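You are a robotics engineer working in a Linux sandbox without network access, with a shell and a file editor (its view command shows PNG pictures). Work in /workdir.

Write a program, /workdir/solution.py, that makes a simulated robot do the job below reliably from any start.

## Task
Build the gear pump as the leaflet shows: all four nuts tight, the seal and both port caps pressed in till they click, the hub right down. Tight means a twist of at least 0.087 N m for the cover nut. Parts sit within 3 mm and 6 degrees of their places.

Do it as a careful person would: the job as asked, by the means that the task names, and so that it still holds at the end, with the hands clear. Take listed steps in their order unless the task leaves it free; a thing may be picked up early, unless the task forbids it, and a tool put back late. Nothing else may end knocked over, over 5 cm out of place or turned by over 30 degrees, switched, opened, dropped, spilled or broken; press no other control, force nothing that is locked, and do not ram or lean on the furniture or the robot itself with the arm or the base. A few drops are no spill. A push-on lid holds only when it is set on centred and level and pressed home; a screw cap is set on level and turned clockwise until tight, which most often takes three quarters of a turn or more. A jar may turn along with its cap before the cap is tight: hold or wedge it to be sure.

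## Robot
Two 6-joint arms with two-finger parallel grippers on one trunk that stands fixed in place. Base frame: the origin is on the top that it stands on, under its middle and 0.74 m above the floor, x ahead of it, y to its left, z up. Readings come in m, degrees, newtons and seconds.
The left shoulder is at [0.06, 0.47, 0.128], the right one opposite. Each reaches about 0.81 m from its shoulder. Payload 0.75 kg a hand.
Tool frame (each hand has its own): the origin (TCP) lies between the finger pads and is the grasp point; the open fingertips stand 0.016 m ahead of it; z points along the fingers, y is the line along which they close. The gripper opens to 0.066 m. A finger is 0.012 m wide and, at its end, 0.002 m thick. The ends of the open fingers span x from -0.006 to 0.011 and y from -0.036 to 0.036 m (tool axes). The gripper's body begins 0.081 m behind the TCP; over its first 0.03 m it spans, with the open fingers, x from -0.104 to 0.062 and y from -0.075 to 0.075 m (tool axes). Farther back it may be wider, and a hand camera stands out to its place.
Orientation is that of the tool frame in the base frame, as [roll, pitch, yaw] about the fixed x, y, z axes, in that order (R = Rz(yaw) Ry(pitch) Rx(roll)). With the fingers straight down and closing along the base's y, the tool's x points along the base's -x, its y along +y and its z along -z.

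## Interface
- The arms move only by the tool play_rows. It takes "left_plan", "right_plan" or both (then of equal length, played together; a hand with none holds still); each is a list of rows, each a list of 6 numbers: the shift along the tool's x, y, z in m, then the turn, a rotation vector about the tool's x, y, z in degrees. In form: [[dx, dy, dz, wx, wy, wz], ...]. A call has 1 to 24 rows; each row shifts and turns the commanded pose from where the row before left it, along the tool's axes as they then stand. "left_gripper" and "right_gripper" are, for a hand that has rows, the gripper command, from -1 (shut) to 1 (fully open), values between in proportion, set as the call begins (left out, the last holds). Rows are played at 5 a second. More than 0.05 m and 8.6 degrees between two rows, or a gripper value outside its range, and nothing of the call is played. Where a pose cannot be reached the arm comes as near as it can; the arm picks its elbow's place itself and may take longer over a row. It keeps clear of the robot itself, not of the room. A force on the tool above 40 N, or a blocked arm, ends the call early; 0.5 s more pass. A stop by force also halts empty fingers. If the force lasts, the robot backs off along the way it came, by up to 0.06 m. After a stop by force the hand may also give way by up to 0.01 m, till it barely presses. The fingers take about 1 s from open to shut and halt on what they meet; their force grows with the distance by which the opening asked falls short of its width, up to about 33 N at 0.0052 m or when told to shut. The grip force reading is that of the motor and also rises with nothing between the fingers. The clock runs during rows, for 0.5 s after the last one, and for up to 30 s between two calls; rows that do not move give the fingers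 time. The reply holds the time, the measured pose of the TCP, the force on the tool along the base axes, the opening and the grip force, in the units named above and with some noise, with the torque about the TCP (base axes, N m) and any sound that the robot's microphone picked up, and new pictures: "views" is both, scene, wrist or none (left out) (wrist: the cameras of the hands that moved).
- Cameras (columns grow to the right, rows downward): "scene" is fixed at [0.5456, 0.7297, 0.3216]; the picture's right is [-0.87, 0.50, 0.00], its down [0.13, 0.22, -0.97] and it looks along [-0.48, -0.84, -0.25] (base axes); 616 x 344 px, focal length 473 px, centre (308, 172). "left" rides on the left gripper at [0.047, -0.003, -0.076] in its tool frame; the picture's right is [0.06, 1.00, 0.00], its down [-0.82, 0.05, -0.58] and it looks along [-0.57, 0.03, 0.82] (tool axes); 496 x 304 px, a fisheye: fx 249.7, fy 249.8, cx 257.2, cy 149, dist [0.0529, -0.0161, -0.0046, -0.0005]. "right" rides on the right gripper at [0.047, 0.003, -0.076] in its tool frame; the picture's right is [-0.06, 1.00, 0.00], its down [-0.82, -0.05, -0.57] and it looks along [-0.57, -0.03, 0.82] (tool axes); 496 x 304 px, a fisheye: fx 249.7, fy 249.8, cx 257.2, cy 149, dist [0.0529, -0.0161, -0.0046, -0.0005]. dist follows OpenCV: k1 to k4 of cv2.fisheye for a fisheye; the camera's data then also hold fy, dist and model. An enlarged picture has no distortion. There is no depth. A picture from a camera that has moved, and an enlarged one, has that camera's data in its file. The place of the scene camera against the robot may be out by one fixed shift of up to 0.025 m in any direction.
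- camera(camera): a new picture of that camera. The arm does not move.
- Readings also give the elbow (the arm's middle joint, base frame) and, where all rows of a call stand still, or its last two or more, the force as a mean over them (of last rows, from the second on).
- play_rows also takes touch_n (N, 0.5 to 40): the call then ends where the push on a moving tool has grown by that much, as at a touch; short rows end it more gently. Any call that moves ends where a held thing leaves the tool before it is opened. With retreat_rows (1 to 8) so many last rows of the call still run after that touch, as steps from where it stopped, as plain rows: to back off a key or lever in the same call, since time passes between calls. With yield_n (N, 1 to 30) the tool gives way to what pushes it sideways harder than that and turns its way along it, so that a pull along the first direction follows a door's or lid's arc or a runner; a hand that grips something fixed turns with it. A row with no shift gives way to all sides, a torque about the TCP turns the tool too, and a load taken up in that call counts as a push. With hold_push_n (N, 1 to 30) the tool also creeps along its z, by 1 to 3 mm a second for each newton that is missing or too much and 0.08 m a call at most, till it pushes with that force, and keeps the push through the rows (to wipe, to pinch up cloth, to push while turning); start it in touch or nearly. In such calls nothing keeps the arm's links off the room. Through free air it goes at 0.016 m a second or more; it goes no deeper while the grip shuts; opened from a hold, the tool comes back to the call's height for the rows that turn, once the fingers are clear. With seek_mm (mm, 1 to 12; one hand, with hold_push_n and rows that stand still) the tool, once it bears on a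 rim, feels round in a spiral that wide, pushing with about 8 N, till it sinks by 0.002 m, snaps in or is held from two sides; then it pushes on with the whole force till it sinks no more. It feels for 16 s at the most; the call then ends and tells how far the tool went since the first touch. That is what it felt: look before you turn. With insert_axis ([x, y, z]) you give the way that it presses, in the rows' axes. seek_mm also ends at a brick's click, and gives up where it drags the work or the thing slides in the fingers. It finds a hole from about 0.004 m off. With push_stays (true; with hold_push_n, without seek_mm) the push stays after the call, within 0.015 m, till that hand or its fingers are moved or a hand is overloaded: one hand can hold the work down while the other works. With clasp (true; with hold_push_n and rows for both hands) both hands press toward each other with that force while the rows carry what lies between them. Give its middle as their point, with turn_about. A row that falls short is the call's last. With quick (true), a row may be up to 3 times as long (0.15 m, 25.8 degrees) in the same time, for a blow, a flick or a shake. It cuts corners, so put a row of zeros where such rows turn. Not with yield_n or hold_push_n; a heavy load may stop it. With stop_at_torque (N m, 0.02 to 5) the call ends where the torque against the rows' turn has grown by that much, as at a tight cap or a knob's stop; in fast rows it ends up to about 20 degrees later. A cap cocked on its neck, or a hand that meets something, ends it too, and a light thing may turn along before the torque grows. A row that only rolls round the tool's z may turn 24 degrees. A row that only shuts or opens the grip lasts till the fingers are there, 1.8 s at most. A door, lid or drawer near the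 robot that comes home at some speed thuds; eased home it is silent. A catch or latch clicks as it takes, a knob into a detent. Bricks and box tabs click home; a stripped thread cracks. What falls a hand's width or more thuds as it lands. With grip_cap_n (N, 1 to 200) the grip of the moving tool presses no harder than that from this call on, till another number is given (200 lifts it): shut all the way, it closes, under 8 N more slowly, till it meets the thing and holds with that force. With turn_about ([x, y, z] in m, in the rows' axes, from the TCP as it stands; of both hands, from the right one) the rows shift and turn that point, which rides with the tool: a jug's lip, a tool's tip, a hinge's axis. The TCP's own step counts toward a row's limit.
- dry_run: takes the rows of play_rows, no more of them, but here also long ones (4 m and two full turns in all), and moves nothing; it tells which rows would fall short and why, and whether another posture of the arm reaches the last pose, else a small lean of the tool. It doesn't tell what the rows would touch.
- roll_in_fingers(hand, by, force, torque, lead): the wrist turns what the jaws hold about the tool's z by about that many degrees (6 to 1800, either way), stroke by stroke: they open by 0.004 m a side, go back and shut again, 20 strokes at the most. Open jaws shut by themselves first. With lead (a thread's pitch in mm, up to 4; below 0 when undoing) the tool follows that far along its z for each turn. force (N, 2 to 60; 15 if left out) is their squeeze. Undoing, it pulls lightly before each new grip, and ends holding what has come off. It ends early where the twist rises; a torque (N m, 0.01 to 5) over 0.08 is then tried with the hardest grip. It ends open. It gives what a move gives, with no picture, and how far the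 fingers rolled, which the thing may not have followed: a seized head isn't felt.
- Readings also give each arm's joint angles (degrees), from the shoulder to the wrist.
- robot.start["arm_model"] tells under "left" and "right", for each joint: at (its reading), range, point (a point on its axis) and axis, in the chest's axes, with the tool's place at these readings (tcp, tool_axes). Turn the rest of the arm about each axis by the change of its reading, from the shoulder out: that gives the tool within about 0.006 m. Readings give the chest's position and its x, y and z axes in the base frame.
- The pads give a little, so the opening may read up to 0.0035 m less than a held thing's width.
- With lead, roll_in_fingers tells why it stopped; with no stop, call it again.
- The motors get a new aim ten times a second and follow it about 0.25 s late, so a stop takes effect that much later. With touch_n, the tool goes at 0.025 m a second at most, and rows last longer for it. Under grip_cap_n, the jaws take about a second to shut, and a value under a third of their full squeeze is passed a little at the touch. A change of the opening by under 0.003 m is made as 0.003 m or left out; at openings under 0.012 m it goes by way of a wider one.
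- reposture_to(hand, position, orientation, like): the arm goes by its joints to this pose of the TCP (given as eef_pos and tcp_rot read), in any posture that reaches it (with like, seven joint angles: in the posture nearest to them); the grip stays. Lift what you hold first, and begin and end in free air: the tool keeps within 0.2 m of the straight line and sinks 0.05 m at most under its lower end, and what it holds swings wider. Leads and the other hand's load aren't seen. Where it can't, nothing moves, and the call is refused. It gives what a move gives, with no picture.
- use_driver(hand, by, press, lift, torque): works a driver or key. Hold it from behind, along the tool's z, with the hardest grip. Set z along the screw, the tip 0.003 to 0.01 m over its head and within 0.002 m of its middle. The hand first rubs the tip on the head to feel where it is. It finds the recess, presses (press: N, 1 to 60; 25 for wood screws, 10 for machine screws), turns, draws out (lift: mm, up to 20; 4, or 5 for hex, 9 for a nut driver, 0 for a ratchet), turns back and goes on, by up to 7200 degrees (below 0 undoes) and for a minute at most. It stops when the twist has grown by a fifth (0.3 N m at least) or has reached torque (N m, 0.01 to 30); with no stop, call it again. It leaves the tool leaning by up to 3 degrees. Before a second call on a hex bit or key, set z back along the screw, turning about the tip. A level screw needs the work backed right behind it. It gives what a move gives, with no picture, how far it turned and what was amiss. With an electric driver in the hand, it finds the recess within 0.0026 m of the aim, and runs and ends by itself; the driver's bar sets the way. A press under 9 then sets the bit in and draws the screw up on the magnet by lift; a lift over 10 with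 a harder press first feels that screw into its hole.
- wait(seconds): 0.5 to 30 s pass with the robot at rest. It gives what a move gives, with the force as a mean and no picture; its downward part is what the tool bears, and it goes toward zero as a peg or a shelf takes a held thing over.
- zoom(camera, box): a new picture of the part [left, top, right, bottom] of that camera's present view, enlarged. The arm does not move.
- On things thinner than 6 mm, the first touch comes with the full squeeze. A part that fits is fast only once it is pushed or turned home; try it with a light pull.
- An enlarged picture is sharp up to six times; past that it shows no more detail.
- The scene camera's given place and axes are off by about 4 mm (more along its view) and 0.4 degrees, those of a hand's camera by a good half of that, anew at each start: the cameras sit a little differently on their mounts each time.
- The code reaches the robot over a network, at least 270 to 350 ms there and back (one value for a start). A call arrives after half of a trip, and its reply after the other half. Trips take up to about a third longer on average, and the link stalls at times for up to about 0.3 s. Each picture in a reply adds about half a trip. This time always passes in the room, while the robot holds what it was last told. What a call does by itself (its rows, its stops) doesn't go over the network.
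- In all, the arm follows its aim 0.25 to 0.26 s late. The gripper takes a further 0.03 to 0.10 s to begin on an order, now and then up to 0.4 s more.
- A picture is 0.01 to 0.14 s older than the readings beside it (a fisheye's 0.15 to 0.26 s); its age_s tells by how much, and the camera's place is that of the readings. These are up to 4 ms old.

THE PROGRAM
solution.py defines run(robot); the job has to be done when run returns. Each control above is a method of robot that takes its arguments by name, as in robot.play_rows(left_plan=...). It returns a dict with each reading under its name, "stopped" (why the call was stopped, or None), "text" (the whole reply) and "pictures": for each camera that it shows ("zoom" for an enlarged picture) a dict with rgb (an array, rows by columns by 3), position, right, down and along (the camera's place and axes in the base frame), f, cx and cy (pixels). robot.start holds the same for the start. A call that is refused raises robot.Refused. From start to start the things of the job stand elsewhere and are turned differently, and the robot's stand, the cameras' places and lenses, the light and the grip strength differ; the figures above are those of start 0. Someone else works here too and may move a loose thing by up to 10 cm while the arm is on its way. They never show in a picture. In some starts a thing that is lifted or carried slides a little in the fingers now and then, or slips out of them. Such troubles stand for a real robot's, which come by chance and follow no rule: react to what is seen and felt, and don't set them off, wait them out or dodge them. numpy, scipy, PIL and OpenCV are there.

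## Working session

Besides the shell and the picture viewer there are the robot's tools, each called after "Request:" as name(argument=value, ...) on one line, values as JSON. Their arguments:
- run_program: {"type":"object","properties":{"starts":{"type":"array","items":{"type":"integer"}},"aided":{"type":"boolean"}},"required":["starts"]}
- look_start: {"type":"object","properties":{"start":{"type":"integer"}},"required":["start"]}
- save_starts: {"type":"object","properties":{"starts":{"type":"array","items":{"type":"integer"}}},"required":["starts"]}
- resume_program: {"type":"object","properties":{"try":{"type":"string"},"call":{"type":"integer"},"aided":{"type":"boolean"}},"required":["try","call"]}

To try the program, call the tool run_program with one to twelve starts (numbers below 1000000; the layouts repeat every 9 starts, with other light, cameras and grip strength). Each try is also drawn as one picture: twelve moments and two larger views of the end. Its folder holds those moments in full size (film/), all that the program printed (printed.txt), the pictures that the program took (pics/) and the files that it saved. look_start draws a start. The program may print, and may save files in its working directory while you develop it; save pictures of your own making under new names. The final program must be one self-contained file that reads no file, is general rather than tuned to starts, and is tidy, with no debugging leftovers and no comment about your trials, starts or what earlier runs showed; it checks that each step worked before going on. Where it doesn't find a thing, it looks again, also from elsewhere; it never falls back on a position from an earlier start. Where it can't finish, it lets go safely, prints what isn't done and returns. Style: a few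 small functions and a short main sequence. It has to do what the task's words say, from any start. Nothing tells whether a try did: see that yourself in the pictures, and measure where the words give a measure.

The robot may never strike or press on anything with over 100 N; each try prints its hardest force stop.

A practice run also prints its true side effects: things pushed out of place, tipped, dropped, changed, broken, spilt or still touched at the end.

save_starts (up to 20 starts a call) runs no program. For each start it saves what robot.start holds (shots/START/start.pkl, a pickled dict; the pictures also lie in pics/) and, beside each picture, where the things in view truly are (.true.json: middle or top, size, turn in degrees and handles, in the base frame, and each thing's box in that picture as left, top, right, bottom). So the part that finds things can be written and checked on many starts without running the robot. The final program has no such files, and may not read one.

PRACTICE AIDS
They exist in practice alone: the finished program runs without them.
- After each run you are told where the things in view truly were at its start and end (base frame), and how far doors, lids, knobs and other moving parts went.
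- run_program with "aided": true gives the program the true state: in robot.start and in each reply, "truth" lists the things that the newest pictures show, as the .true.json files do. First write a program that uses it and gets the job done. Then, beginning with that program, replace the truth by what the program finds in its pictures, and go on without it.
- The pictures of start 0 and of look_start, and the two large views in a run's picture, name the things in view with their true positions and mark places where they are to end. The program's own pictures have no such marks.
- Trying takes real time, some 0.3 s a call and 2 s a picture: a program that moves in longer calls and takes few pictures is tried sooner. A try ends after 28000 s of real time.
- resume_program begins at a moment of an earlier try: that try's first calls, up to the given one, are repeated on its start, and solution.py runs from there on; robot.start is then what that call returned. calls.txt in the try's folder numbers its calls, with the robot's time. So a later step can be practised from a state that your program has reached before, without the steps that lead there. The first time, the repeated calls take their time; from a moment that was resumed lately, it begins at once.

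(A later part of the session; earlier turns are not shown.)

Request:
run_program(starts=[500,501,502,503,504,505,506,507,508,509,510,511])

```text
start 500: the program ran to its end; ended at 1961 s after 906 calls; force stops 0; side effects: none; picture: runs/035_start500/film.png
truly, at the start (base frame, m): drive gear middle [0.069, -0.275, 0.045], turned 90.0 degrees; idler gear middle [0.069, -0.21, 0.027], turned 90.0 degrees; dowel pin middle [0.02, -0.242, 0.028], turned 90.0 degrees; wear plate middle [0.17, -0.299, 0.018], turned 90.0 degrees; dowel pin middle [0.02, -0.178, 0.028], turned 90.0 degrees; wear plate middle [0.179, -0.17, 0.018], turned 92.0 degrees; thick washer middle [0.123, 0.171, 0.018], turned 90.0 degrees; thick washer middle [0.123, 0.217, 0.018], turned 90.0 degrees; thick washer middle [0.123, 0.263, 0.018], turned 90.0 degrees; thick washer middle [0.123, 0.309, 0.018], turned 90.0 degrees; gear case middle [0.274, -0.197, 0.01], turned 96.0 degrees; front cover middle [0.012, 0.148, 0.01], turned 69.0 degrees; coupling hub middle [0.001, 0.334, 0.011], turned 100.0 degrees; cover nut middle [0.158, 0.178, 0.013], turned 104.0 degrees; cover nut middle [0.172, 0.23, 0.013], turned 78.0 degrees; cover nut middle [0.158, 0.259, 0.013], turned 84.0 degrees
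truly, at the end (base frame, m): drive gear middle [0.115, 0.002, 0.062], turned 91.0 degrees; wear plate middle [0.115, 0.015, 0.032], turned 90.0 degrees; wear plate middle [0.115, 0.015, 0.056], turned 90.0 degrees; thick washer middle [0.133, 0.052, 0.079], turned 90.0 degrees; thick washer middle [0.097, -0.022, 0.079], turned 90.0 degrees; thick washer middle [0.097, 0.052, 0.079], turned 91.0 degrees; thick washer middle [0.134, -0.021, 0.079], turned 100.0 degrees; gear case middle [0.115, 0.015, 0.044], turned 90.0 degrees; front cover middle [0.115, 0.015, 0.068], turned 90.0 degrees; coupling hub middle [0.115, 0.002, 0.098], turned 91.0 degrees; cover nut middle [0.097, 0.052, 0.085], turned 33.0 degrees; cover nut middle [0.133, 0.052, 0.085], turned 97.0 degrees; cover nut middle [0.097, -0.022, 0.085], turned -22.0 degrees; cover nut middle [0.133, -0.022, 0.085], turned 155.0 degrees; port cap middle [0.101, 0.028, 0.08], turned 90.0 degrees; port cap middle [0.129, 0.028, 0.08], turned 90.0 degrees

start 501: the program ran to its end; ended at 1997 s after 899 calls; force stops 0; side effects: none; picture: runs/035_start501/film.png
truly, at the start (base frame, m): drive gear middle [0.069, -0.275, 0.045], turned 90.0 degrees; idler gear middle [0.069, -0.21, 0.027], turned 90.0 degrees; dowel pin middle [0.02, -0.242, 0.028], turned 90.0 degrees; wear plate middle [0.176, -0.303, 0.018], turned 96.0 degrees; dowel pin middle [0.02, -0.178, 0.028], turned 90.0 degrees; wear plate middle [0.17, -0.171, 0.018], turned 90.0 degrees; thick washer middle [0.123, 0.171, 0.018], turned 90.0 degrees; thick washer middle [0.123, 0.217, 0.018], turned 90.0 degrees; thick washer middle [0.123, 0.263, 0.018], turned 90.0 degrees; thick washer middle [0.123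, 0.309, 0.018], turned 90.0 degrees; gear case middle [0.297, -0.101, 0.01], turned 95.0 degrees; front cover middle [0.057, 0.164, 0.01], turned 92.0 degrees; coupling hub middle [-0.006, 0.323, 0.011], turned 129.0 degrees; cover nut middle [0.167, 0.171, 0.021], turned 90.0 degrees; cover nut middle [0.16, 0.231, 0.013], turned 98.0 degrees; cover nut middle [0.181, 0.283, 0.013], turned 95.0 degrees
truly, at the end (base frame, m): drive gear middle [0.115, 0.002, 0.062], turned 91.0 degrees; wear plate middle [0.114, 0.015, 0.032], turned 90.0 degrees; wear plate middle [0.114, 0.016, 0.056], turned 90.0 degrees; thick washer middle [0.133, 0.052, 0.079], turned 89.0 degrees; thick washer middle [0.096, -0.022, 0.079], turned 89.0 degrees; thick washer middle [0.097, 0.053, 0.079], turned 90.0 degrees; thick washer middle [0.133, -0.021, 0.079], turned 90.0 degrees; gear case middle [0.115, 0.016, 0.044], turned 90.0 degrees; front cover middle [0.114, 0.016, 0.068], turned 90.0 degrees; coupling hub middle [0.115, 0.002, 0.098], turned 91.0 degrees; cover nut middle [0.097, -0.022, 0.085], turned 101.0 degrees; cover nut middle [0.133, 0.052, 0.085], turned 38.0 degrees; cover nut middle [0.097, 0.052, 0.085], turned 94.0 degrees; cover nut middle [0.133, -0.022, 0.085], turned 96.0 degrees; shaft seal middle [0.114, 0.002, 0.077], turned 93.0 degrees; port cap middle [0.1, 0.029, 0.08], turned 90.0 degrees

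start 502: the program ran to its end; ended at 1970 s after 927 calls; force stops 0; side effects: none; picture: runs/035_start502/film.png
truly, at the start (base frame, m): drive gear middle [0.069, -0.275, 0.045], turned 90.0 degrees; idler gear middle [0.069, -0.21, 0.027], turned 90.0 degrees; wear plate middle [0.162, -0.295, 0.018], turned 92.0 degrees; dowel pin middle [0.02, -0.178, 0.028], turned 90.0 degrees; wear plate middle [0.17, -0.171, 0.018], turned 90.0 degrees; thick washer middle [0.123, 0.171, 0.018], turned 90.0 degrees; thick washer middle [0.123, 0.217, 0.018], turned 90.0 degrees; thick washer middle [0.123, 0.263, 0.018], turned 90.0 degrees; thick washer middle [0.123, 0.309, 0.018], turned 90.0 degrees; gear case middle [0.257, -0.138, 0.01], turned 75.0 degrees; front cover middle [-0.006, 0.215, 0.01], turned 106.0 degrees; coupling hub middle [0.073, 0.269, 0.011], turned 90.0 degrees; cover nut middle [0.175, 0.184, 0.013], turned 105.0 degrees; cover nut middle [0.154, 0.213, 0.013], turned 88.0 degrees; cover nut middle [0.178, 0.242, 0.013], turned 91.0 degrees; cover nut middle [0.169, 0.298, 0.013], turned 83.0 degrees
truly, at the end (base frame, m): drive gear middle [0.115, 0.002, 0.062], turned 90.0 degrees; wear plate middle [0.115, 0.016, 0.032], turned 90.0 degrees; wear plate middle [0.115, 0.015, 0.056], turned 90.0 degrees; thick washer middle [0.133, 0.053, 0.079], turned 85.0 degrees; thick washer middle [0.098, -0.022, 0.079], turned 85.0 degrees; thick washer middle [0.097, 0.053, 0.079], turned 90.0 degrees; thick washer middle [0.133, -0.021, 0.079], turned 89.0 degrees; gear case middle [0.115, 0.016, 0.044], turned 90.0 degrees; front cover middle [0.115, 0.016, 0.068], turned 90.0 degrees; coupling hub middle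 [0.115, 0.002, 0.098], turned 88.0 degrees; cover nut middle [0.097, -0.022, 0.085], turned -105.0 degrees; cover nut middle [0.097, 0.052, 0.085], turned -39.0 degrees; cover nut middle [0.133, 0.052, 0.085], turned -149.0 degrees; cover nut middle [0.133, -0.022, 0.085], turned 19.0 degrees; shaft seal middle [0.115, 0.002, 0.077], turned 87.0 degrees; port cap middle [0.101, 0.029, 0.08], turned 90.0 degrees

start 503: the program ran to its end; ended at 2110 s after 930 calls; force stops 0; side effects: none; picture: runs/035_start503/film.png
truly, at the start (base frame, m): drive gear middle [0.069, -0.275, 0.045], turned 90.0 degrees; idler gear middle [0.069, -0.21, 0.027], turned 90.0 degrees; dowel pin middle [0.02, -0.242, 0.028], turned 90.0 degrees; wear plate middle [0.17, -0.299, 0.018], turned 90.0 degrees; dowel pin middle [0.02, -0.178, 0.028], turned 90.0 degrees; wear plate middle [0.167, -0.169, 0.018], turned 92.0 degrees; thick washer middle [0.123, 0.171, 0.018], turned 90.0 degrees; thick washer middle [0.123, 0.217, 0.018], turned 90.0 degrees; thick washer middle [0.123, 0.263, 0.018], turned 90.0 degrees; thick washer middle [0.123, 0.309, 0.018], turned 90.0 degrees; gear case middle [0.26, -0.227, 0.01], turned 63.0 degrees; front cover middle [0.014, 0.181, 0.01], turned 92.0 degrees; coupling hub middle [0.066, 0.318, 0.011], turned 60.0 degrees; cover nut middle [0.167, 0.171, 0.021], turned 90.0 degrees; cover nut middle [0.169, 0.233, 0.013], turned 88.0 degrees; cover nut middle [0.172, 0.277, 0.013], turned 92.0 degrees
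truly, at the end (base frame, m): drive gear middle [0.115, 0.002, 0.062], turned 90.0 degrees; wear plate middle [0.115, 0.015, 0.032], turned 90.0 degrees; wear plate middle [0.115, 0.015, 0.056], turned 89.0 degrees; thick washer middle [0.133, 0.052, 0.079], turned 89.0 degrees; thick washer middle [0.097, -0.022, 0.079], turned 88.0 degrees; thick washer middle [0.097, 0.053, 0.079], turned 89.0 degrees; thick washer middle [0.133, -0.022, 0.079], turned 89.0 degrees; gear case middle [0.115, 0.015, 0.044], turned 90.0 degrees; front cover middle [0.115, 0.016, 0.068], turned 90.0 degrees; coupling hub middle [0.115, 0.002, 0.098], turned 91.0 degrees; cover nut middle [0.097, -0.022, 0.085], turned 101.0 degrees; cover nut middle [0.133, 0.052, 0.085], turned 38.0 degrees; cover nut middle [0.097, 0.052, 0.085], turned 96.0 degrees; cover nut middle [0.133, -0.022, 0.085], turned -23.0 degrees; shaft seal middle [0.115, 0.002, 0.077], turned 90.0 degrees; port cap middle [0.101, 0.029, 0.08], turned 90.0 degrees

start 504: the program ran to its end; ended at 2036 s after 914 calls; force stops 0; side effects: none; picture: runs/035_start504/film.png
truly, at the start (base frame, m): drive gear middle [0.069, -0.275, 0.045], turned 90.0 degrees; idler gear middle [0.069, -0.21, 0.027], turned 90.0 degrees; dowel pin middle [0.02, -0.242, 0.028], turned 90.0 degrees; wear plate middle [0.17, -0.299, 0.018], turned 90.0 degrees; dowel pin middle [0.02, -0.178, 0.028], turned 90.0 degrees; wear plate middle [0.175, -0.166, 0.018], turned 93.0 degrees; thick washer middle [0.123, 0.171, 0.018], turned 90.0 degrees; thick washer middle [0.123, 0.217, 0.018], turned 90.0 degrees; thick washer middle [0.123, 0.263, 0.018], turned 90.0 degrees; thick washer middle [0.123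, 0.309, 0.018], turned 90.0 degrees; gear case middle [0.265, -0.132, 0.01], turned 88.0 degrees; front cover middle [0.063, 0.146, 0.01], turned 99.0 degrees; coupling hub middle [0.055, 0.271, 0.011], turned 113.0 degrees; cover nut middle [0.158, 0.177, 0.013], turned 84.0 degrees; cover nut middle [0.18, 0.223, 0.013], turned 81.0 degrees; cover nut middle [0.155, 0.273, 0.013], turned 91.0 degrees
truly, at the end (base frame, m): drive gear middle [0.115, 0.002, 0.062], turned 89.0 degrees; wear plate middle [0.115, 0.015, 0.032], turned 90.0 degrees; wear plate middle [0.115, 0.015, 0.056], turned 90.0 degrees; thick washer middle [0.133, 0.053, 0.079], turned 83.0 degrees; thick washer middle [0.097, -0.021, 0.079], turned 89.0 degrees; thick washer middle [0.097, 0.052, 0.079], turned 89.0 degrees; thick washer middle [0.132, -0.022, 0.079], turned 54.0 degrees; gear case middle [0.115, 0.015, 0.044], turned 90.0 degrees; front cover middle [0.114, 0.016, 0.068], turned 90.0 degrees; coupling hub middle [0.115, 0.002, 0.098], turned 90.0 degrees; cover nut middle [0.097, -0.022, 0.085], turned 42.0 degrees; cover nut middle [0.133, 0.052, 0.085], turned -116.0 degrees; cover nut middle [0.133, -0.022, 0.085], turned 29.0 degrees; cover nut middle [0.097, 0.052, 0.085], turned -29.0 degrees; shaft seal middle [0.114, 0.002, 0.077], turned 89.0 degrees; port cap middle [0.101, 0.029, 0.08], turned 90.0 degrees
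the left arm had to stop: the washer slipped out; trying again

start 505: the program ran to its end; ended at 2039 s after 914 calls; force stops 0; side effects: none; picture: runs/035_start505/film.png
truly, at the start (base frame, m): idler gear middle [0.069, -0.21, 0.027], turned 90.0 degrees; dowel pin middle [0.02, -0.242, 0.028], turned 90.0 degrees; wear plate middle [0.174, -0.298, 0.018], turned 89.0 degrees; dowel pin middle [0.02, -0.178, 0.028], turned 90.0 degrees; wear plate middle [0.169, -0.169, 0.018], turned 88.0 degrees; thick washer middle [0.123, 0.171, 0.018], turned 90.0 degrees; thick washer middle [0.123, 0.217, 0.018], turned 90.0 degrees; thick washer middle [0.123, 0.263, 0.018], turned 90.0 degrees; thick washer middle [0.123, 0.309, 0.018], turned 90.0 degrees; gear case middle [0.29, -0.146, 0.01], turned 102.0 degrees; front cover middle [-0.026, 0.144, 0.01], turned 88.0 degrees; coupling hub middle [0.079, 0.271, 0.011], turned 116.0 degrees; cover nut middle [0.139, 0.173, 0.013], turned 98.0 degrees; cover nut middle [0.167, 0.217, 0.021], turned 90.0 degrees; cover nut middle [0.158, 0.243, 0.013], turned 88.0 degrees; cover nut middle [0.159, 0.27, 0.013], turned 100.0 degrees
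truly, at the end (base frame, m): drive gear middle [0.115, 0.002, 0.062], turned 90.0 degrees; idler gear middle [0.115, 0.029, 0.044], turned 76.0 degrees; wear plate middle [0.115, 0.015, 0.032], turned 90.0 degrees; dowel pin middle [0.095, 0.015, 0.04], turned 88.0 degrees; wear plate middle [0.115, 0.015, 0.056], turned 90.0 degrees; thick washer middle [0.133, 0.053, 0.079], turned 128.0 degrees; thick washer middle [0.097, -0.022, 0.079], turned 89.0 degrees; thick washer middle [0.097, 0.052, 0.079], turned 97.0 degrees; thick washer middle [0.133, -0.022, 0.079], turned 89.0 degrees; gear case middle [0.115, 0.015, 0.044], turned 90.0 degrees; front cover middle [0.115, 0.016, 0.068], turned 90.0 degrees; coupling hub middle [0.115, 0.002, 0.098], turned 87.0 degrees; cover nut middle [0.097, -0.022, 0.085], turned 166.0 degrees; cover nut middle [0.097, 0.052, 0.085], turned 32.0 degrees; cover nut middle [0.133, 0.052, 0.085], turned -124.0 degrees; cover nut middle [0.133, -0.022, 0.085], turned 31.0 degrees

start 506: the program ran to its end; ended at 1031 s after 361 calls; force stops 0; side effects: none; picture: runs/035_start506/film.png
truly, at the start (base frame, m): drive gear middle [0.069, -0.275, 0.045], turned 90.0 degrees; idler gear middle [0.069, -0.21, 0.027], turned 90.0 degrees; wear plate middle [0.17, -0.299, 0.018], turned 90.0 degrees; wear plate middle [0.164, -0.168, 0.018], turned 85.0 degrees; thick washer middle [0.123, 0.171, 0.018], turned 90.0 degrees; thick washer middle [0.123, 0.217, 0.018], turned 90.0 degrees; thick washer middle [0.123, 0.263, 0.018], turned 90.0 degrees; thick washer middle [0.123, 0.309, 0.018], turned 90.0 degrees; gear case middle [0.267, -0.21, 0.01], turned 97.0 degrees; front cover middle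 [-0.014, 0.212, 0.01], turned 118.0 degrees; coupling hub middle [0.074, 0.294, 0.011], turned 80.0 degrees; cover nut middle [0.177, 0.192, 0.013], turned 92.0 degrees; cover nut middle [0.157, 0.235, 0.013], turned 83.0 degrees; cover nut middle [0.171, 0.281, 0.013], turned 104.0 degrees; cover nut middle [0.182, 0.308, 0.013], turned 89.0 degrees; shaft seal middle [0.069, -0.146, 0.02], turned 90.0 degrees
truly, at the end (base frame, m): drive gear middle [0.114, 0.003, 0.062], turned 90.0 degrees; idler gear middle [0.115, 0.029, 0.044], turned 75.0 degrees; dowel pin middle [0.135, 0.015, 0.04], turned 81.0 degrees; wear plate middle [0.115, 0.015, 0.032], turned 90.0 degrees; dowel pin middle [0.094, 0.016, 0.04], turned 76.0 degrees; wear plate middle [0.133, -0.033, 0.056], turned 97.0 degrees; thick washer middle [0.123, 0.171, 0.018], turned 90.0 degrees; thick washer middle [0.123, 0.217, 0.018], turned 90.0 degrees; thick washer middle [0.123, 0.263, 0.018], turned 90.0 degrees; thick washer middle [0.123, 0.309, 0.018], turned 90.0 degrees; gear case middle [0.115, 0.016, 0.044], turned 90.0 degrees; front cover middle [-0.014, 0.212, 0.01], turned 118.0 degrees; coupling hub middle [0.074, 0.294, 0.011], turned 80.0 degrees; cover nut middle [0.177, 0.192, 0.013], turned 92.0 degrees; cover nut middle [0.157, 0.235, 0.013], turned 83.0 degrees; cover nut middle [0.171, 0.281, 0.013], turned 104.0 degrees
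the right arm had to stop: the wear plate slipped out; trying again
no wear plate could be found and taken; trying again
no wear plate could be found and taken; trying again
no wear plate could be found and taken; trying again
no wear plate could be found and taken; trying again
Stopped: the wear plate could not be fitted. Not fitted: wear plate, front cover, washer, washer, washer, washer, nut, nut, nut, nut, red cap, blue cap, seal, hub

start 507: the program ran to its end; ended at 2024 s after 933 calls; force stops 0; side effects: none; picture: runs/035_start507/film.png
truly, at the start (base frame, m): drive gear middle [0.069, -0.275, 0.045], turned 90.0 degrees; idler gear middle [0.069, -0.21, 0.027], turned 90.0 degrees; dowel pin middle [0.02, -0.242, 0.028], turned 90.0 degrees; wear plate middle [0.17, -0.299, 0.018], turned 90.0 degrees; dowel pin middle [0.02, -0.178, 0.028], turned 90.0 degrees; wear plate middle [0.157, -0.184, 0.017], turned 89.0 degrees; thick washer middle [0.123, 0.171, 0.018], turned 90.0 degrees; thick washer middle [0.123, 0.217, 0.018], turned 90.0 degrees; thick washer middle [0.123, 0.263, 0.018], turned 90.0 degrees; thick washer middle [0.123, 0.309, 0.018], turned 90.0 degrees; gear case middle [0.248, -0.118, 0.01], turned 99.0 degrees; front cover middle [-0.039, 0.118, 0.01], turned 65.0 degrees; coupling hub middle [0.081, 0.215, 0.011], turned 98.0 degrees; cover nut middle [0.157, 0.167, 0.013], turned 80.0 degrees; cover nut middle [0.166, 0.232, 0.013], turned -20.0 degrees; cover nut middle [0.171, 0.247, 0.013], turned -34.0 degrees
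truly, at the end (base frame, m): drive gear middle [0.115, 0.002, 0.062], turned 84.0 degrees; wear plate middle [0.115, 0.015, 0.032], turned 90.0 degrees; wear plate middle [0.115, 0.015, 0.056], turned 89.0 degrees; thick washer middle [0.096, -0.022, 0.079], turned 89.0 degrees; thick washer middle [0.097, 0.052, 0.079], turned 91.0 degrees; thick washer middle [0.132, -0.022, 0.079], turned 90.0 degrees; gear case middle [0.115, 0.015, 0.044], turned 89.0 degrees; front cover middle [0.114, 0.015, 0.068], turned 90.0 degrees; coupling hub middle [0.114, 0.002, 0.098], turned 84.0 degrees; cover nut middle [0.097, -0.022, 0.085], turned -22.0 degrees; cover nut middle [0.133, 0.052, 0.085], turned -22.0 degrees; cover nut middle [0.097, 0.052, 0.085], turned -145.0 degrees; cover nut middle [0.133, -0.022, 0.085], turned 95.0 degrees; port cap middle [0.101, 0.028, 0.08], turned 90.0 degrees; port cap middle [0.129, 0.028, 0.08], turned 90.0 degrees; nut driver middle [0.246, 0.236, 0.015], turned -88.0 degrees

start 508: the program ran to its end; ended at 2365 s after 1113 calls; force stops 0; side effects: none; picture: runs/035_start508/film.png
truly, at the start (base frame, m): drive gear middle [0.069, -0.275, 0.045], turned 90.0 degrees; idler gear middle [0.069, -0.21, 0.027], turned 90.0 degrees; dowel pin middle [0.02, -0.242, 0.028], turned 90.0 degrees; wear plate middle [0.169, -0.305, 0.018], turned 87.0 degrees; dowel pin middle [0.02, -0.178, 0.028], turned 90.0 degrees; wear plate middle [0.17, -0.171, 0.018], turned 90.0 degrees; thick washer middle [0.123, 0.171, 0.018], turned 90.0 degrees; thick washer middle [0.123, 0.217, 0.018], turned 90.0 degrees; thick washer middle [0.123, 0.263, 0.018], turned 90.0 degrees; thick washer middle [0.123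, 0.309, 0.018], turned 90.0 degrees; gear case middle [0.269, -0.094, 0.01], turned 111.0 degrees; front cover middle [0.002, 0.153, 0.01], turned 67.0 degrees; coupling hub middle [0.033, 0.282, 0.011], turned 89.0 degrees; cover nut middle [0.167, 0.171, 0.021], turned 90.0 degrees; cover nut middle [0.181, 0.23, 0.013], turned 84.0 degrees; cover nut middle [0.175, 0.277, 0.013], turned 70.0 degrees
truly, at the end (base frame, m): drive gear middle [0.115, 0.002, 0.062], turned 88.0 degrees; wear plate middle [0.115, 0.015, 0.032], turned 90.0 degrees; wear plate middle [0.115, 0.015, 0.056], turned 89.0 degrees; thick washer middle [0.133, 0.052, 0.079], turned 84.0 degrees; thick washer middle [0.132, -0.022, 0.079], turned -101.0 degrees; thick washer middle [0.097, -0.021, 0.079], turned 89.0 degrees; thick washer middle [0.097, 0.052, 0.079], turned 89.0 degrees; gear case middle [0.115, 0.015, 0.044], turned 89.0 degrees; front cover middle [0.115, 0.016, 0.068], turned 89.0 degrees; coupling hub middle [0.115, 0.002, 0.098], turned 86.0 degrees; cover nut middle [0.097, -0.022, 0.085], turned 98.0 degrees; cover nut middle [0.133, 0.052, 0.085], turned -102.0 degrees; cover nut middle [0.097, 0.052, 0.085], turned 26.0 degrees; cover nut middle [0.133, -0.022, 0.085], turned 26.0 degrees; port cap middle [0.101, 0.029, 0.08], turned 89.0 degrees; port cap middle [0.129, 0.028, 0.08], turned 90.0 degrees
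the left arm had to stop: the washer slipped out; trying again
the left arm had to stop: the washer slipped out; trying again

start 509: the program ran to its end; ended at 2008 s after 920 calls; force stops 0; side effects: none; picture: runs/035_start509/film.png
truly, at the start (base frame, m): drive gear middle [0.069, -0.275, 0.045], turned 90.0 degrees; idler gear middle [0.069, -0.21, 0.027], turned 90.0 degrees; dowel pin middle [0.02, -0.242, 0.028], turned 90.0 degrees; wear plate middle [0.17, -0.299, 0.018], turned 90.0 degrees; dowel pin middle [0.02, -0.178, 0.028], turned 90.0 degrees; wear plate middle [0.179, -0.17, 0.018], turned 92.0 degrees; thick washer middle [0.123, 0.171, 0.018], turned 90.0 degrees; thick washer middle [0.123, 0.217, 0.018], turned 90.0 degrees; thick washer middle [0.123, 0.263, 0.018], turned 90.0 degrees; thick washer middle [0.123, 0.309, 0.018], turned 90.0 degrees; gear case middle [0.274, -0.197, 0.01], turned 96.0 degrees; front cover middle [0.012, 0.148, 0.01], turned 69.0 degrees; coupling hub middle [0.001, 0.334, 0.011], turned 100.0 degrees; cover nut middle [0.158, 0.178, 0.013], turned 104.0 degrees; cover nut middle [0.172, 0.23, 0.013], turned 78.0 degrees; cover nut middle [0.158, 0.259, 0.013], turned 84.0 degrees
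truly, at the end (base frame, m): drive gear middle [0.114, 0.002, 0.062], turned 91.0 degrees; wear plate middle [0.114, 0.015, 0.032], turned 90.0 degrees; wear plate middle [0.114, 0.015, 0.056], turned 90.0 degrees; thick washer middle [0.132, 0.053, 0.079], turned 83.0 degrees; thick washer middle [0.096, -0.021, 0.079], turned 89.0 degrees; thick washer middle [0.096, 0.052, 0.079], turned 86.0 degrees; thick washer middle [0.132, -0.022, 0.079], turned 89.0 degrees; gear case middle [0.115, 0.015, 0.044], turned 90.0 degrees; front cover middle [0.114, 0.016, 0.068], turned 90.0 degrees; coupling hub middle [0.115, 0.002, 0.098], turned 94.0 degrees; cover nut middle [0.097, -0.022, 0.085], turned -103.0 degrees; cover nut middle [0.133, 0.052, 0.085], turned -119.0 degrees; cover nut middle [0.097, 0.052, 0.085], turned -39.0 degrees; cover nut middle [0.133, -0.022, 0.085], turned 141.0 degrees; port cap middle [0.1, 0.029, 0.08], turned 90.0 degrees; port cap middle [0.128, 0.029, 0.08], turned 89.0 degrees

start 510: the program ran to its end; ended at 1987 s after 904 calls; force stops 0; side effects: none; picture: runs/035_start510/film.png
truly, at the start (base frame, m): drive gear middle [0.069, -0.275, 0.045], turned 90.0 degrees; idler gear middle [0.069, -0.21, 0.027], turned 90.0 degrees; dowel pin middle [0.02, -0.242, 0.028], turned 90.0 degrees; wear plate middle [0.176, -0.303, 0.018], turned 96.0 degrees; dowel pin middle [0.02, -0.178, 0.028], turned 90.0 degrees; wear plate middle [0.17, -0.171, 0.018], turned 90.0 degrees; thick washer middle [0.123, 0.171, 0.018], turned 90.0 degrees; thick washer middle [0.123, 0.217, 0.018], turned 90.0 degrees; thick washer middle [0.123, 0.263, 0.018], turned 90.0 degrees; thick washer middle [0.123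, 0.309, 0.018], turned 90.0 degrees; gear case middle [0.297, -0.101, 0.01], turned 95.0 degrees; front cover middle [0.057, 0.164, 0.01], turned 92.0 degrees; coupling hub middle [-0.006, 0.323, 0.011], turned 129.0 degrees; cover nut middle [0.167, 0.171, 0.021], turned 90.0 degrees; cover nut middle [0.16, 0.231, 0.013], turned 98.0 degrees; cover nut middle [0.181, 0.283, 0.013], turned 95.0 degrees
truly, at the end (base frame, m): drive gear middle [0.115, 0.002, 0.062], turned 91.0 degrees; wear plate middle [0.114, 0.015, 0.032], turned 90.0 degrees; wear plate middle [0.115, 0.015, 0.056], turned 90.0 degrees; thick washer middle [0.133, 0.052, 0.079], turned 89.0 degrees; thick washer middle [0.097, -0.022, 0.079], turned 89.0 degrees; thick washer middle [0.097, 0.052, 0.079], turned 89.0 degrees; thick washer middle [0.133, -0.022, 0.079], turned 94.0 degrees; gear case middle [0.114, 0.015, 0.044], turned 90.0 degrees; front cover middle [0.115, 0.015, 0.068], turned 90.0 degrees; coupling hub middle [0.115, 0.002, 0.098], turned 92.0 degrees; cover nut middle [0.097, -0.022, 0.085], turned 39.0 degrees; cover nut middle [0.133, 0.052, 0.085], turned 37.0 degrees; cover nut middle [0.097, 0.052, 0.085], turned 90.0 degrees; cover nut middle [0.133, -0.022, 0.085], turned 95.0 degrees; port cap middle [0.101, 0.028, 0.08], turned 90.0 degrees; port cap middle [0.128, 0.028, 0.081], turned 89.0 degrees

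start 511: the program ran to its end; ended at 2164 s after 964 calls; force stops 0; side effects: none; picture: runs/035_start511/film.png
truly, at the start (base frame, m): drive gear middle [0.069, -0.275, 0.045], turned 90.0 degrees; idler gear middle [0.069, -0.21, 0.027], turned 90.0 degrees; dowel pin middle [0.02, -0.242, 0.028], turned 90.0 degrees; wear plate middle [0.162, -0.295, 0.018], turned 92.0 degrees; dowel pin middle [0.02, -0.178, 0.028], turned 90.0 degrees; wear plate middle [0.17, -0.171, 0.018], turned 90.0 degrees; thick washer middle [0.123, 0.171, 0.018], turned 90.0 degrees; thick washer middle [0.123, 0.217, 0.018], turned 90.0 degrees; thick washer middle [0.123, 0.263, 0.018], turned 90.0 degrees; thick washer middle [0.123, 0.309, 0.018], turned 90.0 degrees; gear case middle [0.257, -0.138, 0.01], turned 75.0 degrees; front cover middle [-0.006, 0.215, 0.01], turned 106.0 degrees; coupling hub middle [0.074, 0.269, 0.011], turned 90.0 degrees; cover nut middle [0.175, 0.184, 0.013], turned 105.0 degrees; cover nut middle [0.154, 0.213, 0.013], turned 88.0 degrees; cover nut middle [0.178, 0.241, 0.013], turned 91.0 degrees
truly, at the end (base frame, m): drive gear middle [0.115, 0.001, 0.062], turned 91.0 degrees; wear plate middle [0.115, 0.015, 0.032], turned 90.0 degrees; wear plate middle [0.115, 0.014, 0.056], turned 90.0 degrees; thick washer middle [0.133, 0.052, 0.079], turned 84.0 degrees; thick washer middle [0.097, -0.022, 0.079], turned 89.0 degrees; thick washer middle [0.098, 0.052, 0.079], turned 91.0 degrees; thick washer middle [0.133, -0.022, 0.079], turned 89.0 degrees; gear case middle [0.115, 0.015, 0.044], turned 90.0 degrees; front cover middle [0.115, 0.015, 0.068], turned 90.0 degrees; coupling hub middle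 [0.115, 0.001, 0.098], turned 91.0 degrees; cover nut middle [0.097, -0.022, 0.085], turned 102.0 degrees; cover nut middle [0.097, 0.052, 0.085], turned -34.0 degrees; cover nut middle [0.133, 0.052, 0.085], turned 172.0 degrees; cover nut middle [0.133, -0.022, 0.085], turned 26.0 degrees; shaft seal middle [0.115, 0.002, 0.077], turned 90.0 degrees; port cap middle [0.101, 0.028, 0.08], turned 89.0 degrees
```

View /workdir/runs/035_start506/film.png

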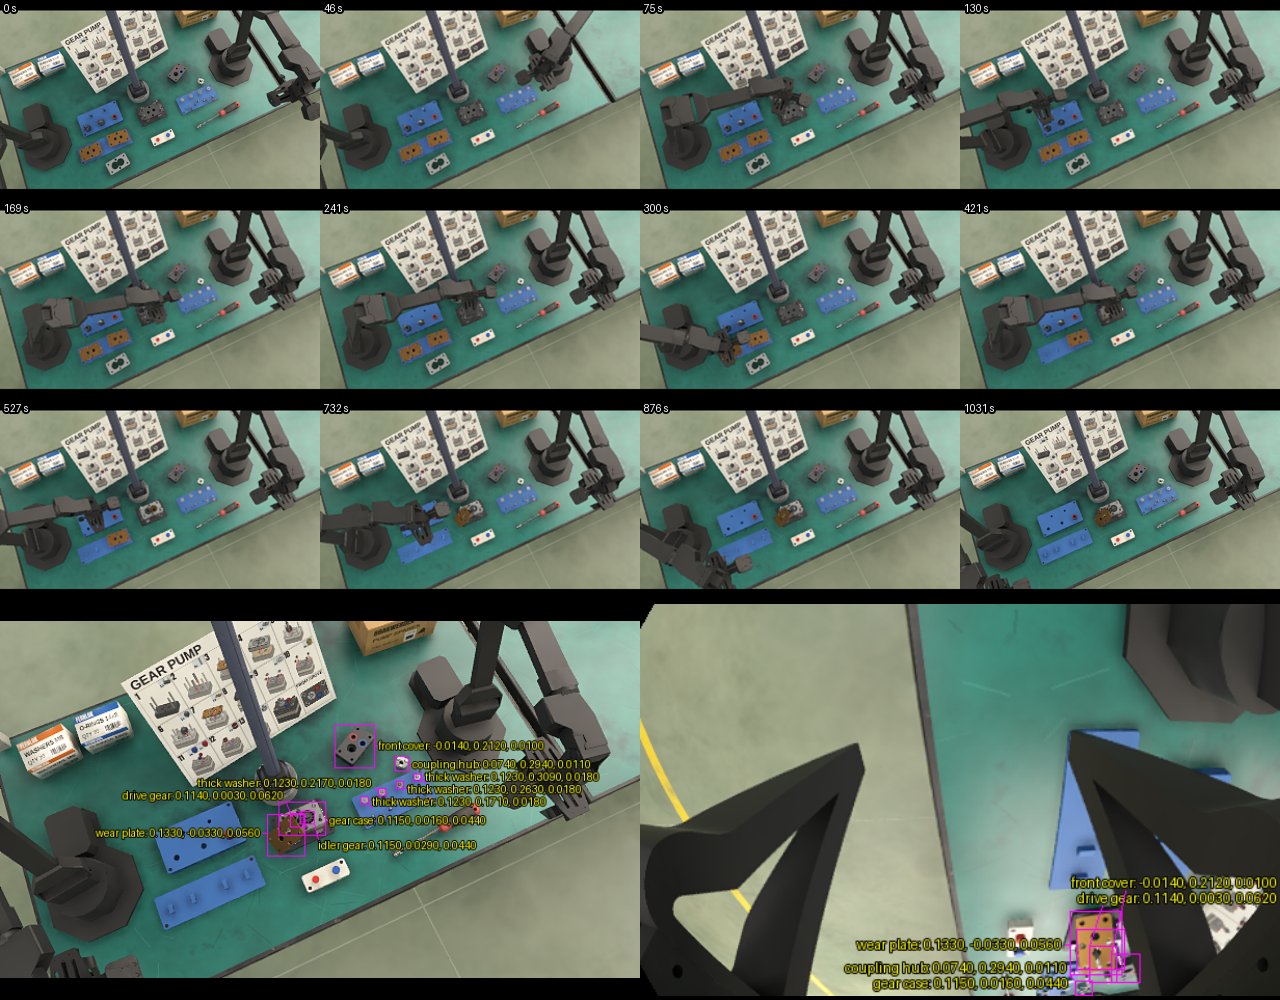

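```bash
cd /workdir; cp solution.py /workdir/dev/final_035.py; rm -rf /tmp/src_035; cp -r src /tmp/src_035; ls runs/035_start506/pics | tail -60 | tr '\n' ' '; sed -n '200,260p' runs/035_start506/calls.txt | cut -c1-160
```

```text
344_zoom.json 344_zoom.png 347_zoom.json 347_zoom.png 349_zoom.json 349_zoom.png 351_zoom.json 351_zoom.png 354_zoom.json 354_zoom.png 356_zoom.json 356_zoom.png 358_zoom.json 358_zoom.png 361_zoom.json 361_zoom.png 363_zoom.json 363_zoom.png 365_zoom.json 365_zoom.png 367_zoom.json 367_zoom.png 369_zoom.json 369_zoom.png 372_zoom.json 372_zoom.png 374_zoom.json 374_zoom.png 376_zoom.json 376_zoom.png 378_zoom.json 378_zoom.png 381_zoom.json 381_zoom.png 383_zoom.json 383_zoom.png 386_zoom.json 386_zoom.png 388_zoom.json 388_zoom.png 390_zoom.json 390_zoom.png 392_zoom.json 392_zoom.png 394_zoom.json 394_zoom.png 396_zoom.json 396_zoom.png 399_zoom.json 399_zoom.png 401_zoom.json 401_zoom.png 403_zoom.json 403_zoom.png 405_zoom.json 405_zoom.png 408_zoom.json 408_zoom.png 410_zoom.json 410_zoom.png 200 478.6 s play_rows
201 482.0 s play_rows
202 485.7 s play_rows
203 490.3 s play_rows
204 493.1 s play_rows
205 494.6 s play_rows
206 496.4 s play_rows
207 497.8 s play_rows
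208 499.1 s play_rows
209 502.1 s play_rows
210 504.4 s play_rows
211 504.7 s zoom
212 505.5 s dry_run
213 510.0 s play_rows
214 510.3 s zoom
215 511.2 s dry_run
216 512.6 s play_rows
217 515.2 s play_rows
218 518.1 s play_rows
219 518.4 s zoom
220 520.4 s play_rows
221 522.5 s play_rows
222 523.7 s play_rows
223 526.7 s play_rows
224 527.1 s dry_run
225 532.7 s play_rows
226 534.4 s play_rows
227 534.7 s zoom
228 538.7 s play_rows
229 542.1 s play_rows
230 546.8 s play_rows
231 549.5 s play_rows
232 551.5 s play_rows
233 553.0 s play_rows
234 554.2 s play_rows
235 557.5 s play_rows
236 560.2 s play_rows
237 560.5 s zoom
238 566.0 s play_rows
239 566.3 s zoom
240 570.7 s dry_run
241 575.1 s play_rows
242 575.4 s zoom
243 576.2 s dry_run
244 577.6 s play_rows
245 580.5 s play_rows
246 583.5 s play_rows
247 584.0 s zoom
248 586.4 s play_rows
249 588.1 s play_rows
250 591.1 s play_rows
251 591.4 s dry_run
252 595.9 s play_rows
253 596.9 s reposture_to
254 598.2 s play_rows
255 599.9 s play_rows
256 602.0 s play_rows
257 602.4 s zoom
258 606.5 s play_rows
259 606.9 s zoom
260 610.4 s play_rows
```

```bash
cd /workdir; ls runs/035_start506/pics | grep png | tr '\n' ' ' | cut -c1-1500; cat mont.py; cat dev/lib.py; cat dev/k2.py; cat dev/mkstate.py
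```

```text
000_left.png 000_right.png 000_scene.png 004_zoom.png 006_zoom.png 009_zoom.png 013_zoom.png 017_zoom.png 020_zoom.png 022_zoom.png 026_zoom.png 032_zoom.png 034_zoom.png 037_zoom.png 041_zoom.png 045_zoom.png 048_zoom.png 050_zoom.png 055_zoom.png 060_zoom.png 066_zoom.png 073_zoom.png 084_zoom.png 100_zoom.png 104_zoom.png 109_zoom.png 121_zoom.png 128_zoom.png 142_zoom.png 146_zoom.png 149_zoom.png 156_zoom.png 164_zoom.png 180_zoom.png 182_zoom.png 185_zoom.png 191_zoom.png 200_zoom.png 216_zoom.png 219_zoom.png 225_zoom.png 237_zoom.png 250_zoom.png 253_zoom.png 258_zoom.png 267_zoom.png 278_zoom.png 280_zoom.png 283_zoom.png 288_zoom.png 299_zoom.png 301_zoom.png 303_zoom.png 306_zoom.png 308_zoom.png 310_zoom.png 312_zoom.png 315_zoom.png 317_zoom.png 319_zoom.png 321_zoom.png 324_zoom.png 327_zoom.png 329_zoom.png 331_zoom.png 333_zoom.png 336_zoom.png 338_zoom.png 340_zoom.png 342_zoom.png 344_zoom.png 347_zoom.png 349_zoom.png 351_zoom.png 354_zoom.png 356_zoom.png 358_zoom.png 361_zoom.png 363_zoom.png 365_zoom.png 367_zoom.png 369_zoom.png 372_zoom.png 374_zoom.png 376_zoom.png 378_zoom.png 381_zoom.png 383_zoom.png 386_zoom.png 388_zoom.png 390_zoom.png 392_zoom.png 394_zoom.png 396_zoom.png 399_zoom.png 401_zoom.png 403_zoom.png 405_zoom.png 408_zoom.png 410_zoom.png 
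import sys
from PIL import Image
def mont(files,out,cols=2,scale=1.0):
    ims=[Image.open(f).convert('RGB') if isinstance(f,str) else Image.fromarray(f) for f in files]
    ims=[i.resize((int(i.width*scale),int(i.height*scale)),Image.LANCZOS) for i in ims]
    w=max(i.width for i in ims);h=max(i.height for i in ims)
    rows=(len(ims)+cols-1)//cols
    M=Image.new('RGB',(w*cols,h*rows))
    for k,i in enumerate(ims): M.paste(i,((k%cols)*w,(k//cols)*h))
    M.save(out)
if __name__=='__main__':
    mont(sys.argv[4:],sys.argv[1],int(sys.argv[2]),float(sys.argv[3]))
"""loads the source pieces for offline work"""
import glob,pickle,sys,os,time
sys.path.insert(0,'/workdir')
from mont import mont
from scipy.optimize import least_squares
for _f in sorted(glob.glob('/workdir/src/[0-9]*.py')): exec(compile(open(_f).read(),_f,'exec'))
np.set_printoptions(precision=2,suppress=True,linewidth=200)
def load(run): return pickle.load(open(glob.glob(f'/workdir/runs/{run}*/log.pkl')[0],'rb'))
def camT(p): return frame([p['right'],p['down'],p['along']],p['position'])
def draw(v,shape,T,sc=1,col=(255,0,255),im=None):
    if im is None: im=cv2.resize(v.rgb,None,fx=sc,fy=sc,interpolation=cv2.INTER_CUBIC)
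    for u in (v.project(T,v.visible(shape,T)[:,:3])+.5)*sc-.5:
        x,y=int(round(u[0])),int(round(u[1]));im[y:y+1+(sc>1),x:x+1+(sc>1)]=col
    return im
def crop(v,im,T,r,sc,size=480,z=0):
    c=(v.project(T,np.array([0,0,z]))+.5)*sc;h=r*v.scale(T)*sc
    M=np.array([[size/2/h,0,size/2-c[0]*size/2/h],[0,size/2/h,size/2-c[1]*size/2/h]]);return cv2.warpAffine(im,M,(size,size),flags=cv2.INTER_CUBIC)
def overlay(v,items,T,r,size=480,z=0,text=''):
    """crop round T with the edge samples drawn afterwards"""
    im=crop(v,v.rgb,T,r,1,size,z);c=v.project(T,np.array([0,0,z]));k=size/2/(r*v.scale(T))
    for (shape,P),col in zip(items,[(255,0,255),(255,255,0),(0,255,255),(255,80,0)]*9):
        for u in (v.project(P,v.visible(shape,P)[:,:3])-c-.5)*k+size/2: cv2.circle(im,(int(round(u[0])),int(round(u[1]))),1,col,-1)
    cv2.putText(im,text,(4,16),0,.5,(255,255,0),1);return im
def bundle(views,Ts,model,par,free,spread,widths=(4,3,2,1.5,1.2,1,1,1,1),prior=1.0):
    par=dict(par);p0=dict(par);Ts=list(Ts);T0=list(Ts);n=len(Ts)
    for w in widths:
        S=model(par);obs=[]
        for v,T in zip(views,Ts):
            eye=apply(inv(T),v.camera[:3,3]);H=S.hulls;S.hulls=[];allr=S.samples(eye);S.hulls=H;vis=v.visible(S,T)
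            idx=np.array([np.abs(allr-r).sum(1).argmin() for r in vis]);px,nn=v.normals(T,vis);o,wt=v.offsets(px,nn,w);obs.append((idx,px+o[:,None]*nn,nn,np.sqrt(wt)/w,eye,len(allr),allr))
        dR=[]
        for k in free:
            d=[]
            for sg in(1e-3,-1e-3):
                S2=model(dict(par,**{k:par[k]+sg}));S2.hulls=[];d=[S2.samples(o[4]) for o in obs]
                if all(len(a)==o[5] for a,o in zip(d,obs)): d=[(a-o[6])[:,:3]/sg for a,o in zip(d,obs)];break
            dR.append(d)
        def f(x):
            r=[]
            for i,(v,T,o) in enumerate(zip(views,Ts,obs)):
                P=o[6][:,:3]+sum(x[6*n+j]*dR[j][i] for j in range(len(free)));TT=T@pose(*x[6*i:6*i+6])
                r+=[((v.project(TT,P[o[0]])-o[1])*o[2]).sum(1)*o[3],unpose(inv(T0[i])@TT)/spread]
            return np.r_[np.concatenate(r),[(par[k]+x[6*n+j]-p0[k])/prior for j,k in enumerate(free)]]
        s=least_squares(f,np.zeros(6*n+len(free)),max_nfev=4)
        for j,k in enumerate(free): par[k]+=s.x[6*n+j]
        Ts=[T@pose(*s.x[6*i:6*i+6]) for i,T in enumerate(Ts)]
    print({k:round(float(par[k]),2) for k in free},'support',[round(v.support(model(par),T),2) for v,T in zip(views,Ts)]);return Ts,par
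class views:
    def __init__(s,L): s.R={e['n']:e for e in L['log']};s.E={e['n']:e for e in L['ev'] if e['ev']=='look'};s.C={}
    def __iter__(s): return iter(s.E)
    def __getitem__(s,n):
        if n not in s.C:
            if len(s.C)>60: s.C.pop(next(iter(s.C)))
            e=s.E[n];v=View(s.R[n]['r']['pictures']['zoom'],e['q'],fingers(e['opening'])[1],[(globals()[k],p) for k,p in e['screens']]);v.camera,v.tool,v.at,v.opening,v.n=e['camera'],e['tool'],e['at'],e['opening'],n;s.C[n]=v
        return s.C[n]
def fits(L,n): return [e for e in L['ev'] if e['ev']=='fit' and e['n']==n]
def sheet(L,ns,cols=4,size=300,out='/tmp/a.png',dots=True):
    V=views(L);ims=[]
    for n in ns:
        v=V[n];im=cv2.resize(v.rgb,(size,size),interpolation=cv2.INTER_AREA);k=size/v.rgb.shape[0]
        last={}
        for e in fits(L,n): last[e['shape']]=e
        for e,col in zip(last.values() if dots else (),[(255,0,255),(0,255,255),(255,255,0)]*3):
            for u in (v.project(e['place'],v.visible(globals()[e['shape']],e['place'])[:,:3])+.5)*k: im[int(u[1]),int(u[0])]=col
        cv2.putText(im,str(n),(3,14),0,.5,(255,255,0),1);ims.append(im)
    mont(ims,out,cols)
def recal(L,side,V,good=0.7,verbose=True,start=None,skip=()):
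    class Rb: start=L['start']
    arm=Arm(Rb,side);mine=[e['n'] for e in L['ev'] if e['ev']=='look' and e['side']==side];arm.opening=V[mine[0]].opening
    find_fingers(arm,[V[n] for n in mine[:3]]);done=set();cal=arm.calibrate;k=0;arm.ns=[]
    for e in L['ev'][::1]:
        if e['ev']!='fit' or e['n'] not in mine or (e['n'],e['shape']) in done or e['n'] in skip or not e['shape'].endswith(('FIXTURE','TRAY')): continue
        v=V[e['n']];S=globals()[e['shape']];v.camera,v.tool=e['camera'],e['tool']
        if v.support(S,e['place'])<good or len(v.visible(S,e['place']))<100: continue
        done.add((e['n'],e['shape']));P,I=v.fit(S,e['place'],LOOSE);k+=1;arm.calibrate=cal if k<3 else (lambda:0);arm.note(v,S,P,I);arm.ns.append(e['n'])
    cal();cal()
    if verbose: print(side,arm.offset,round(arm.lift,1),unpose(inv(arm.given_mount)@arm.mount),{n:unpose(p)[[0,1,2,5]] for n in globals() for s,p in arm.places.items() if globals()[n] is s and n.isupper()})
    arm.shift={}
    for n in mine:
        old=next(e for e in L['ev'] if e['ev']=='look' and e['n']==n)['camera'];arm.update(V[n]);D=arm.shift[n]=V[n].camera@inv(old);V[n].screens=[(s,D@p) for s,p in V[n].screens]
    return arm
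def shared(V,ns,T,model,par,free,spread=(.25,.25,.25,.15,.15,.4),widths=(6,4,3,2,1.5,1.2,1.2),prior=1.0):
    """one common place (x,y,yaw free via ox,oy,oa) for several views"""
    def m(p):
        S=model(p);P=pose(p['ox'],p['oy'],0,wz=p['oa']);S2=Shape([np.c_[apply(P,S.edges[:,:3]),S.edges[:,3:]@P[:3,:3].T]],[(*apply(P,(x,y,0))[:2],r,a,b) for x,y,r,a,b in S.rods]);S2.hulls=[np.c_[h[:,:3]@P[:3,:3].T,h[:,3]-h[:,:3]@P[:3,:3].T@P[:3,3]] for h in S.hulls];return S2
    Ts,p=bundle([V[n] for n in ns],[T]*len(ns),m,dict(par,ox=0,oy=0,oa=0),free+['ox','oy','oa'],np.array(spread),widths,prior)
    return [t@pose(p['ox'],p['oy'],0,wz=p['oa']) for t in Ts],p
_in0=insert;DROPPED=set()
def insert(arm,step,seat):
    if step not in DROPPED:
        DROPPED.add(step);rng=np.random.default_rng(int(abs(arm.q[0])*1e6))
        tool=pose(x=rng.uniform(0,120),y=-60)@arm.placing(best_turn(arm,seat),80)
        aims=[a for t in arm.route(tool) for a in arm.course(arm.joints_for(t),30)]
        k=int(rng.integers(4,len(aims)-2));arm.play(aims[:k]);say('DROP at',arm.tool[:3,3]);arm.play(aims[k:k+3],40);arm.grip(0)
    _in0(arm,step,seat)
_su0=stand_up
def stand_up(job,arm):
    say('STAND',arm.part.name,np.round(unpose(arm.held),1));r=_su0(job,arm)
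    T=arm.robot.camera(camera='right').get('truth',[])
    for x in T:
        if 'centre' in x and any(n in x['name'] for n in('dowel','idler','drive')): say('TRUE',x['name'],x['centre'],x['tilt'])
    return r
def main(robot):
    job=restore()
    if job is None: job=Job(robot);survey(job.use('right'))
    else:
        for a in job.arms.values(): a.read(robot.start)
    for i in ORDER:
        try:
            if STEPS[i] not in job.fitted: install(job,STEPS[i])
        except Trouble as t:
            print('FAILED',t);return
    withdraw(job)
ORDER=0,4,5
_p0=pick
class Enough(Exception): pass
def pick(*a):
    if SPY.n>CAP: raise Enough()
    return _p0(*a)
CAP=450
import sys,glob,pickle,zlib,base64
L=pickle.load(open(glob.glob(f'/workdir/runs/{sys.argv[1]}*/log.pkl')[0],'rb'));n=int(sys.argv[2])
st=dict(L['start']);st['pictures']={k:{a:b for a,b in p.items() if a!='rgb'} for k,p in st['pictures'].items()}
s=base64.b64encode(zlib.compress(pickle.dumps(dict(start=st,n=n,snap=L.get('snaps',{}).get(n))))).decode()
open('/workdir/dev/state.py','w').write(f'STATE_B64="{s}"\n');print(len(s),sorted(L.get('snaps',{})))
```

```bash
cd /workdir/runs/035_start506/pics; python3 /workdir/mont.py /tmp/a.png 3 0.85 283_zoom.png 288_zoom.png 299_zoom.png 301_zoom.png 303_zoom.png 306_zoom.png
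```

```text
(no output)
```

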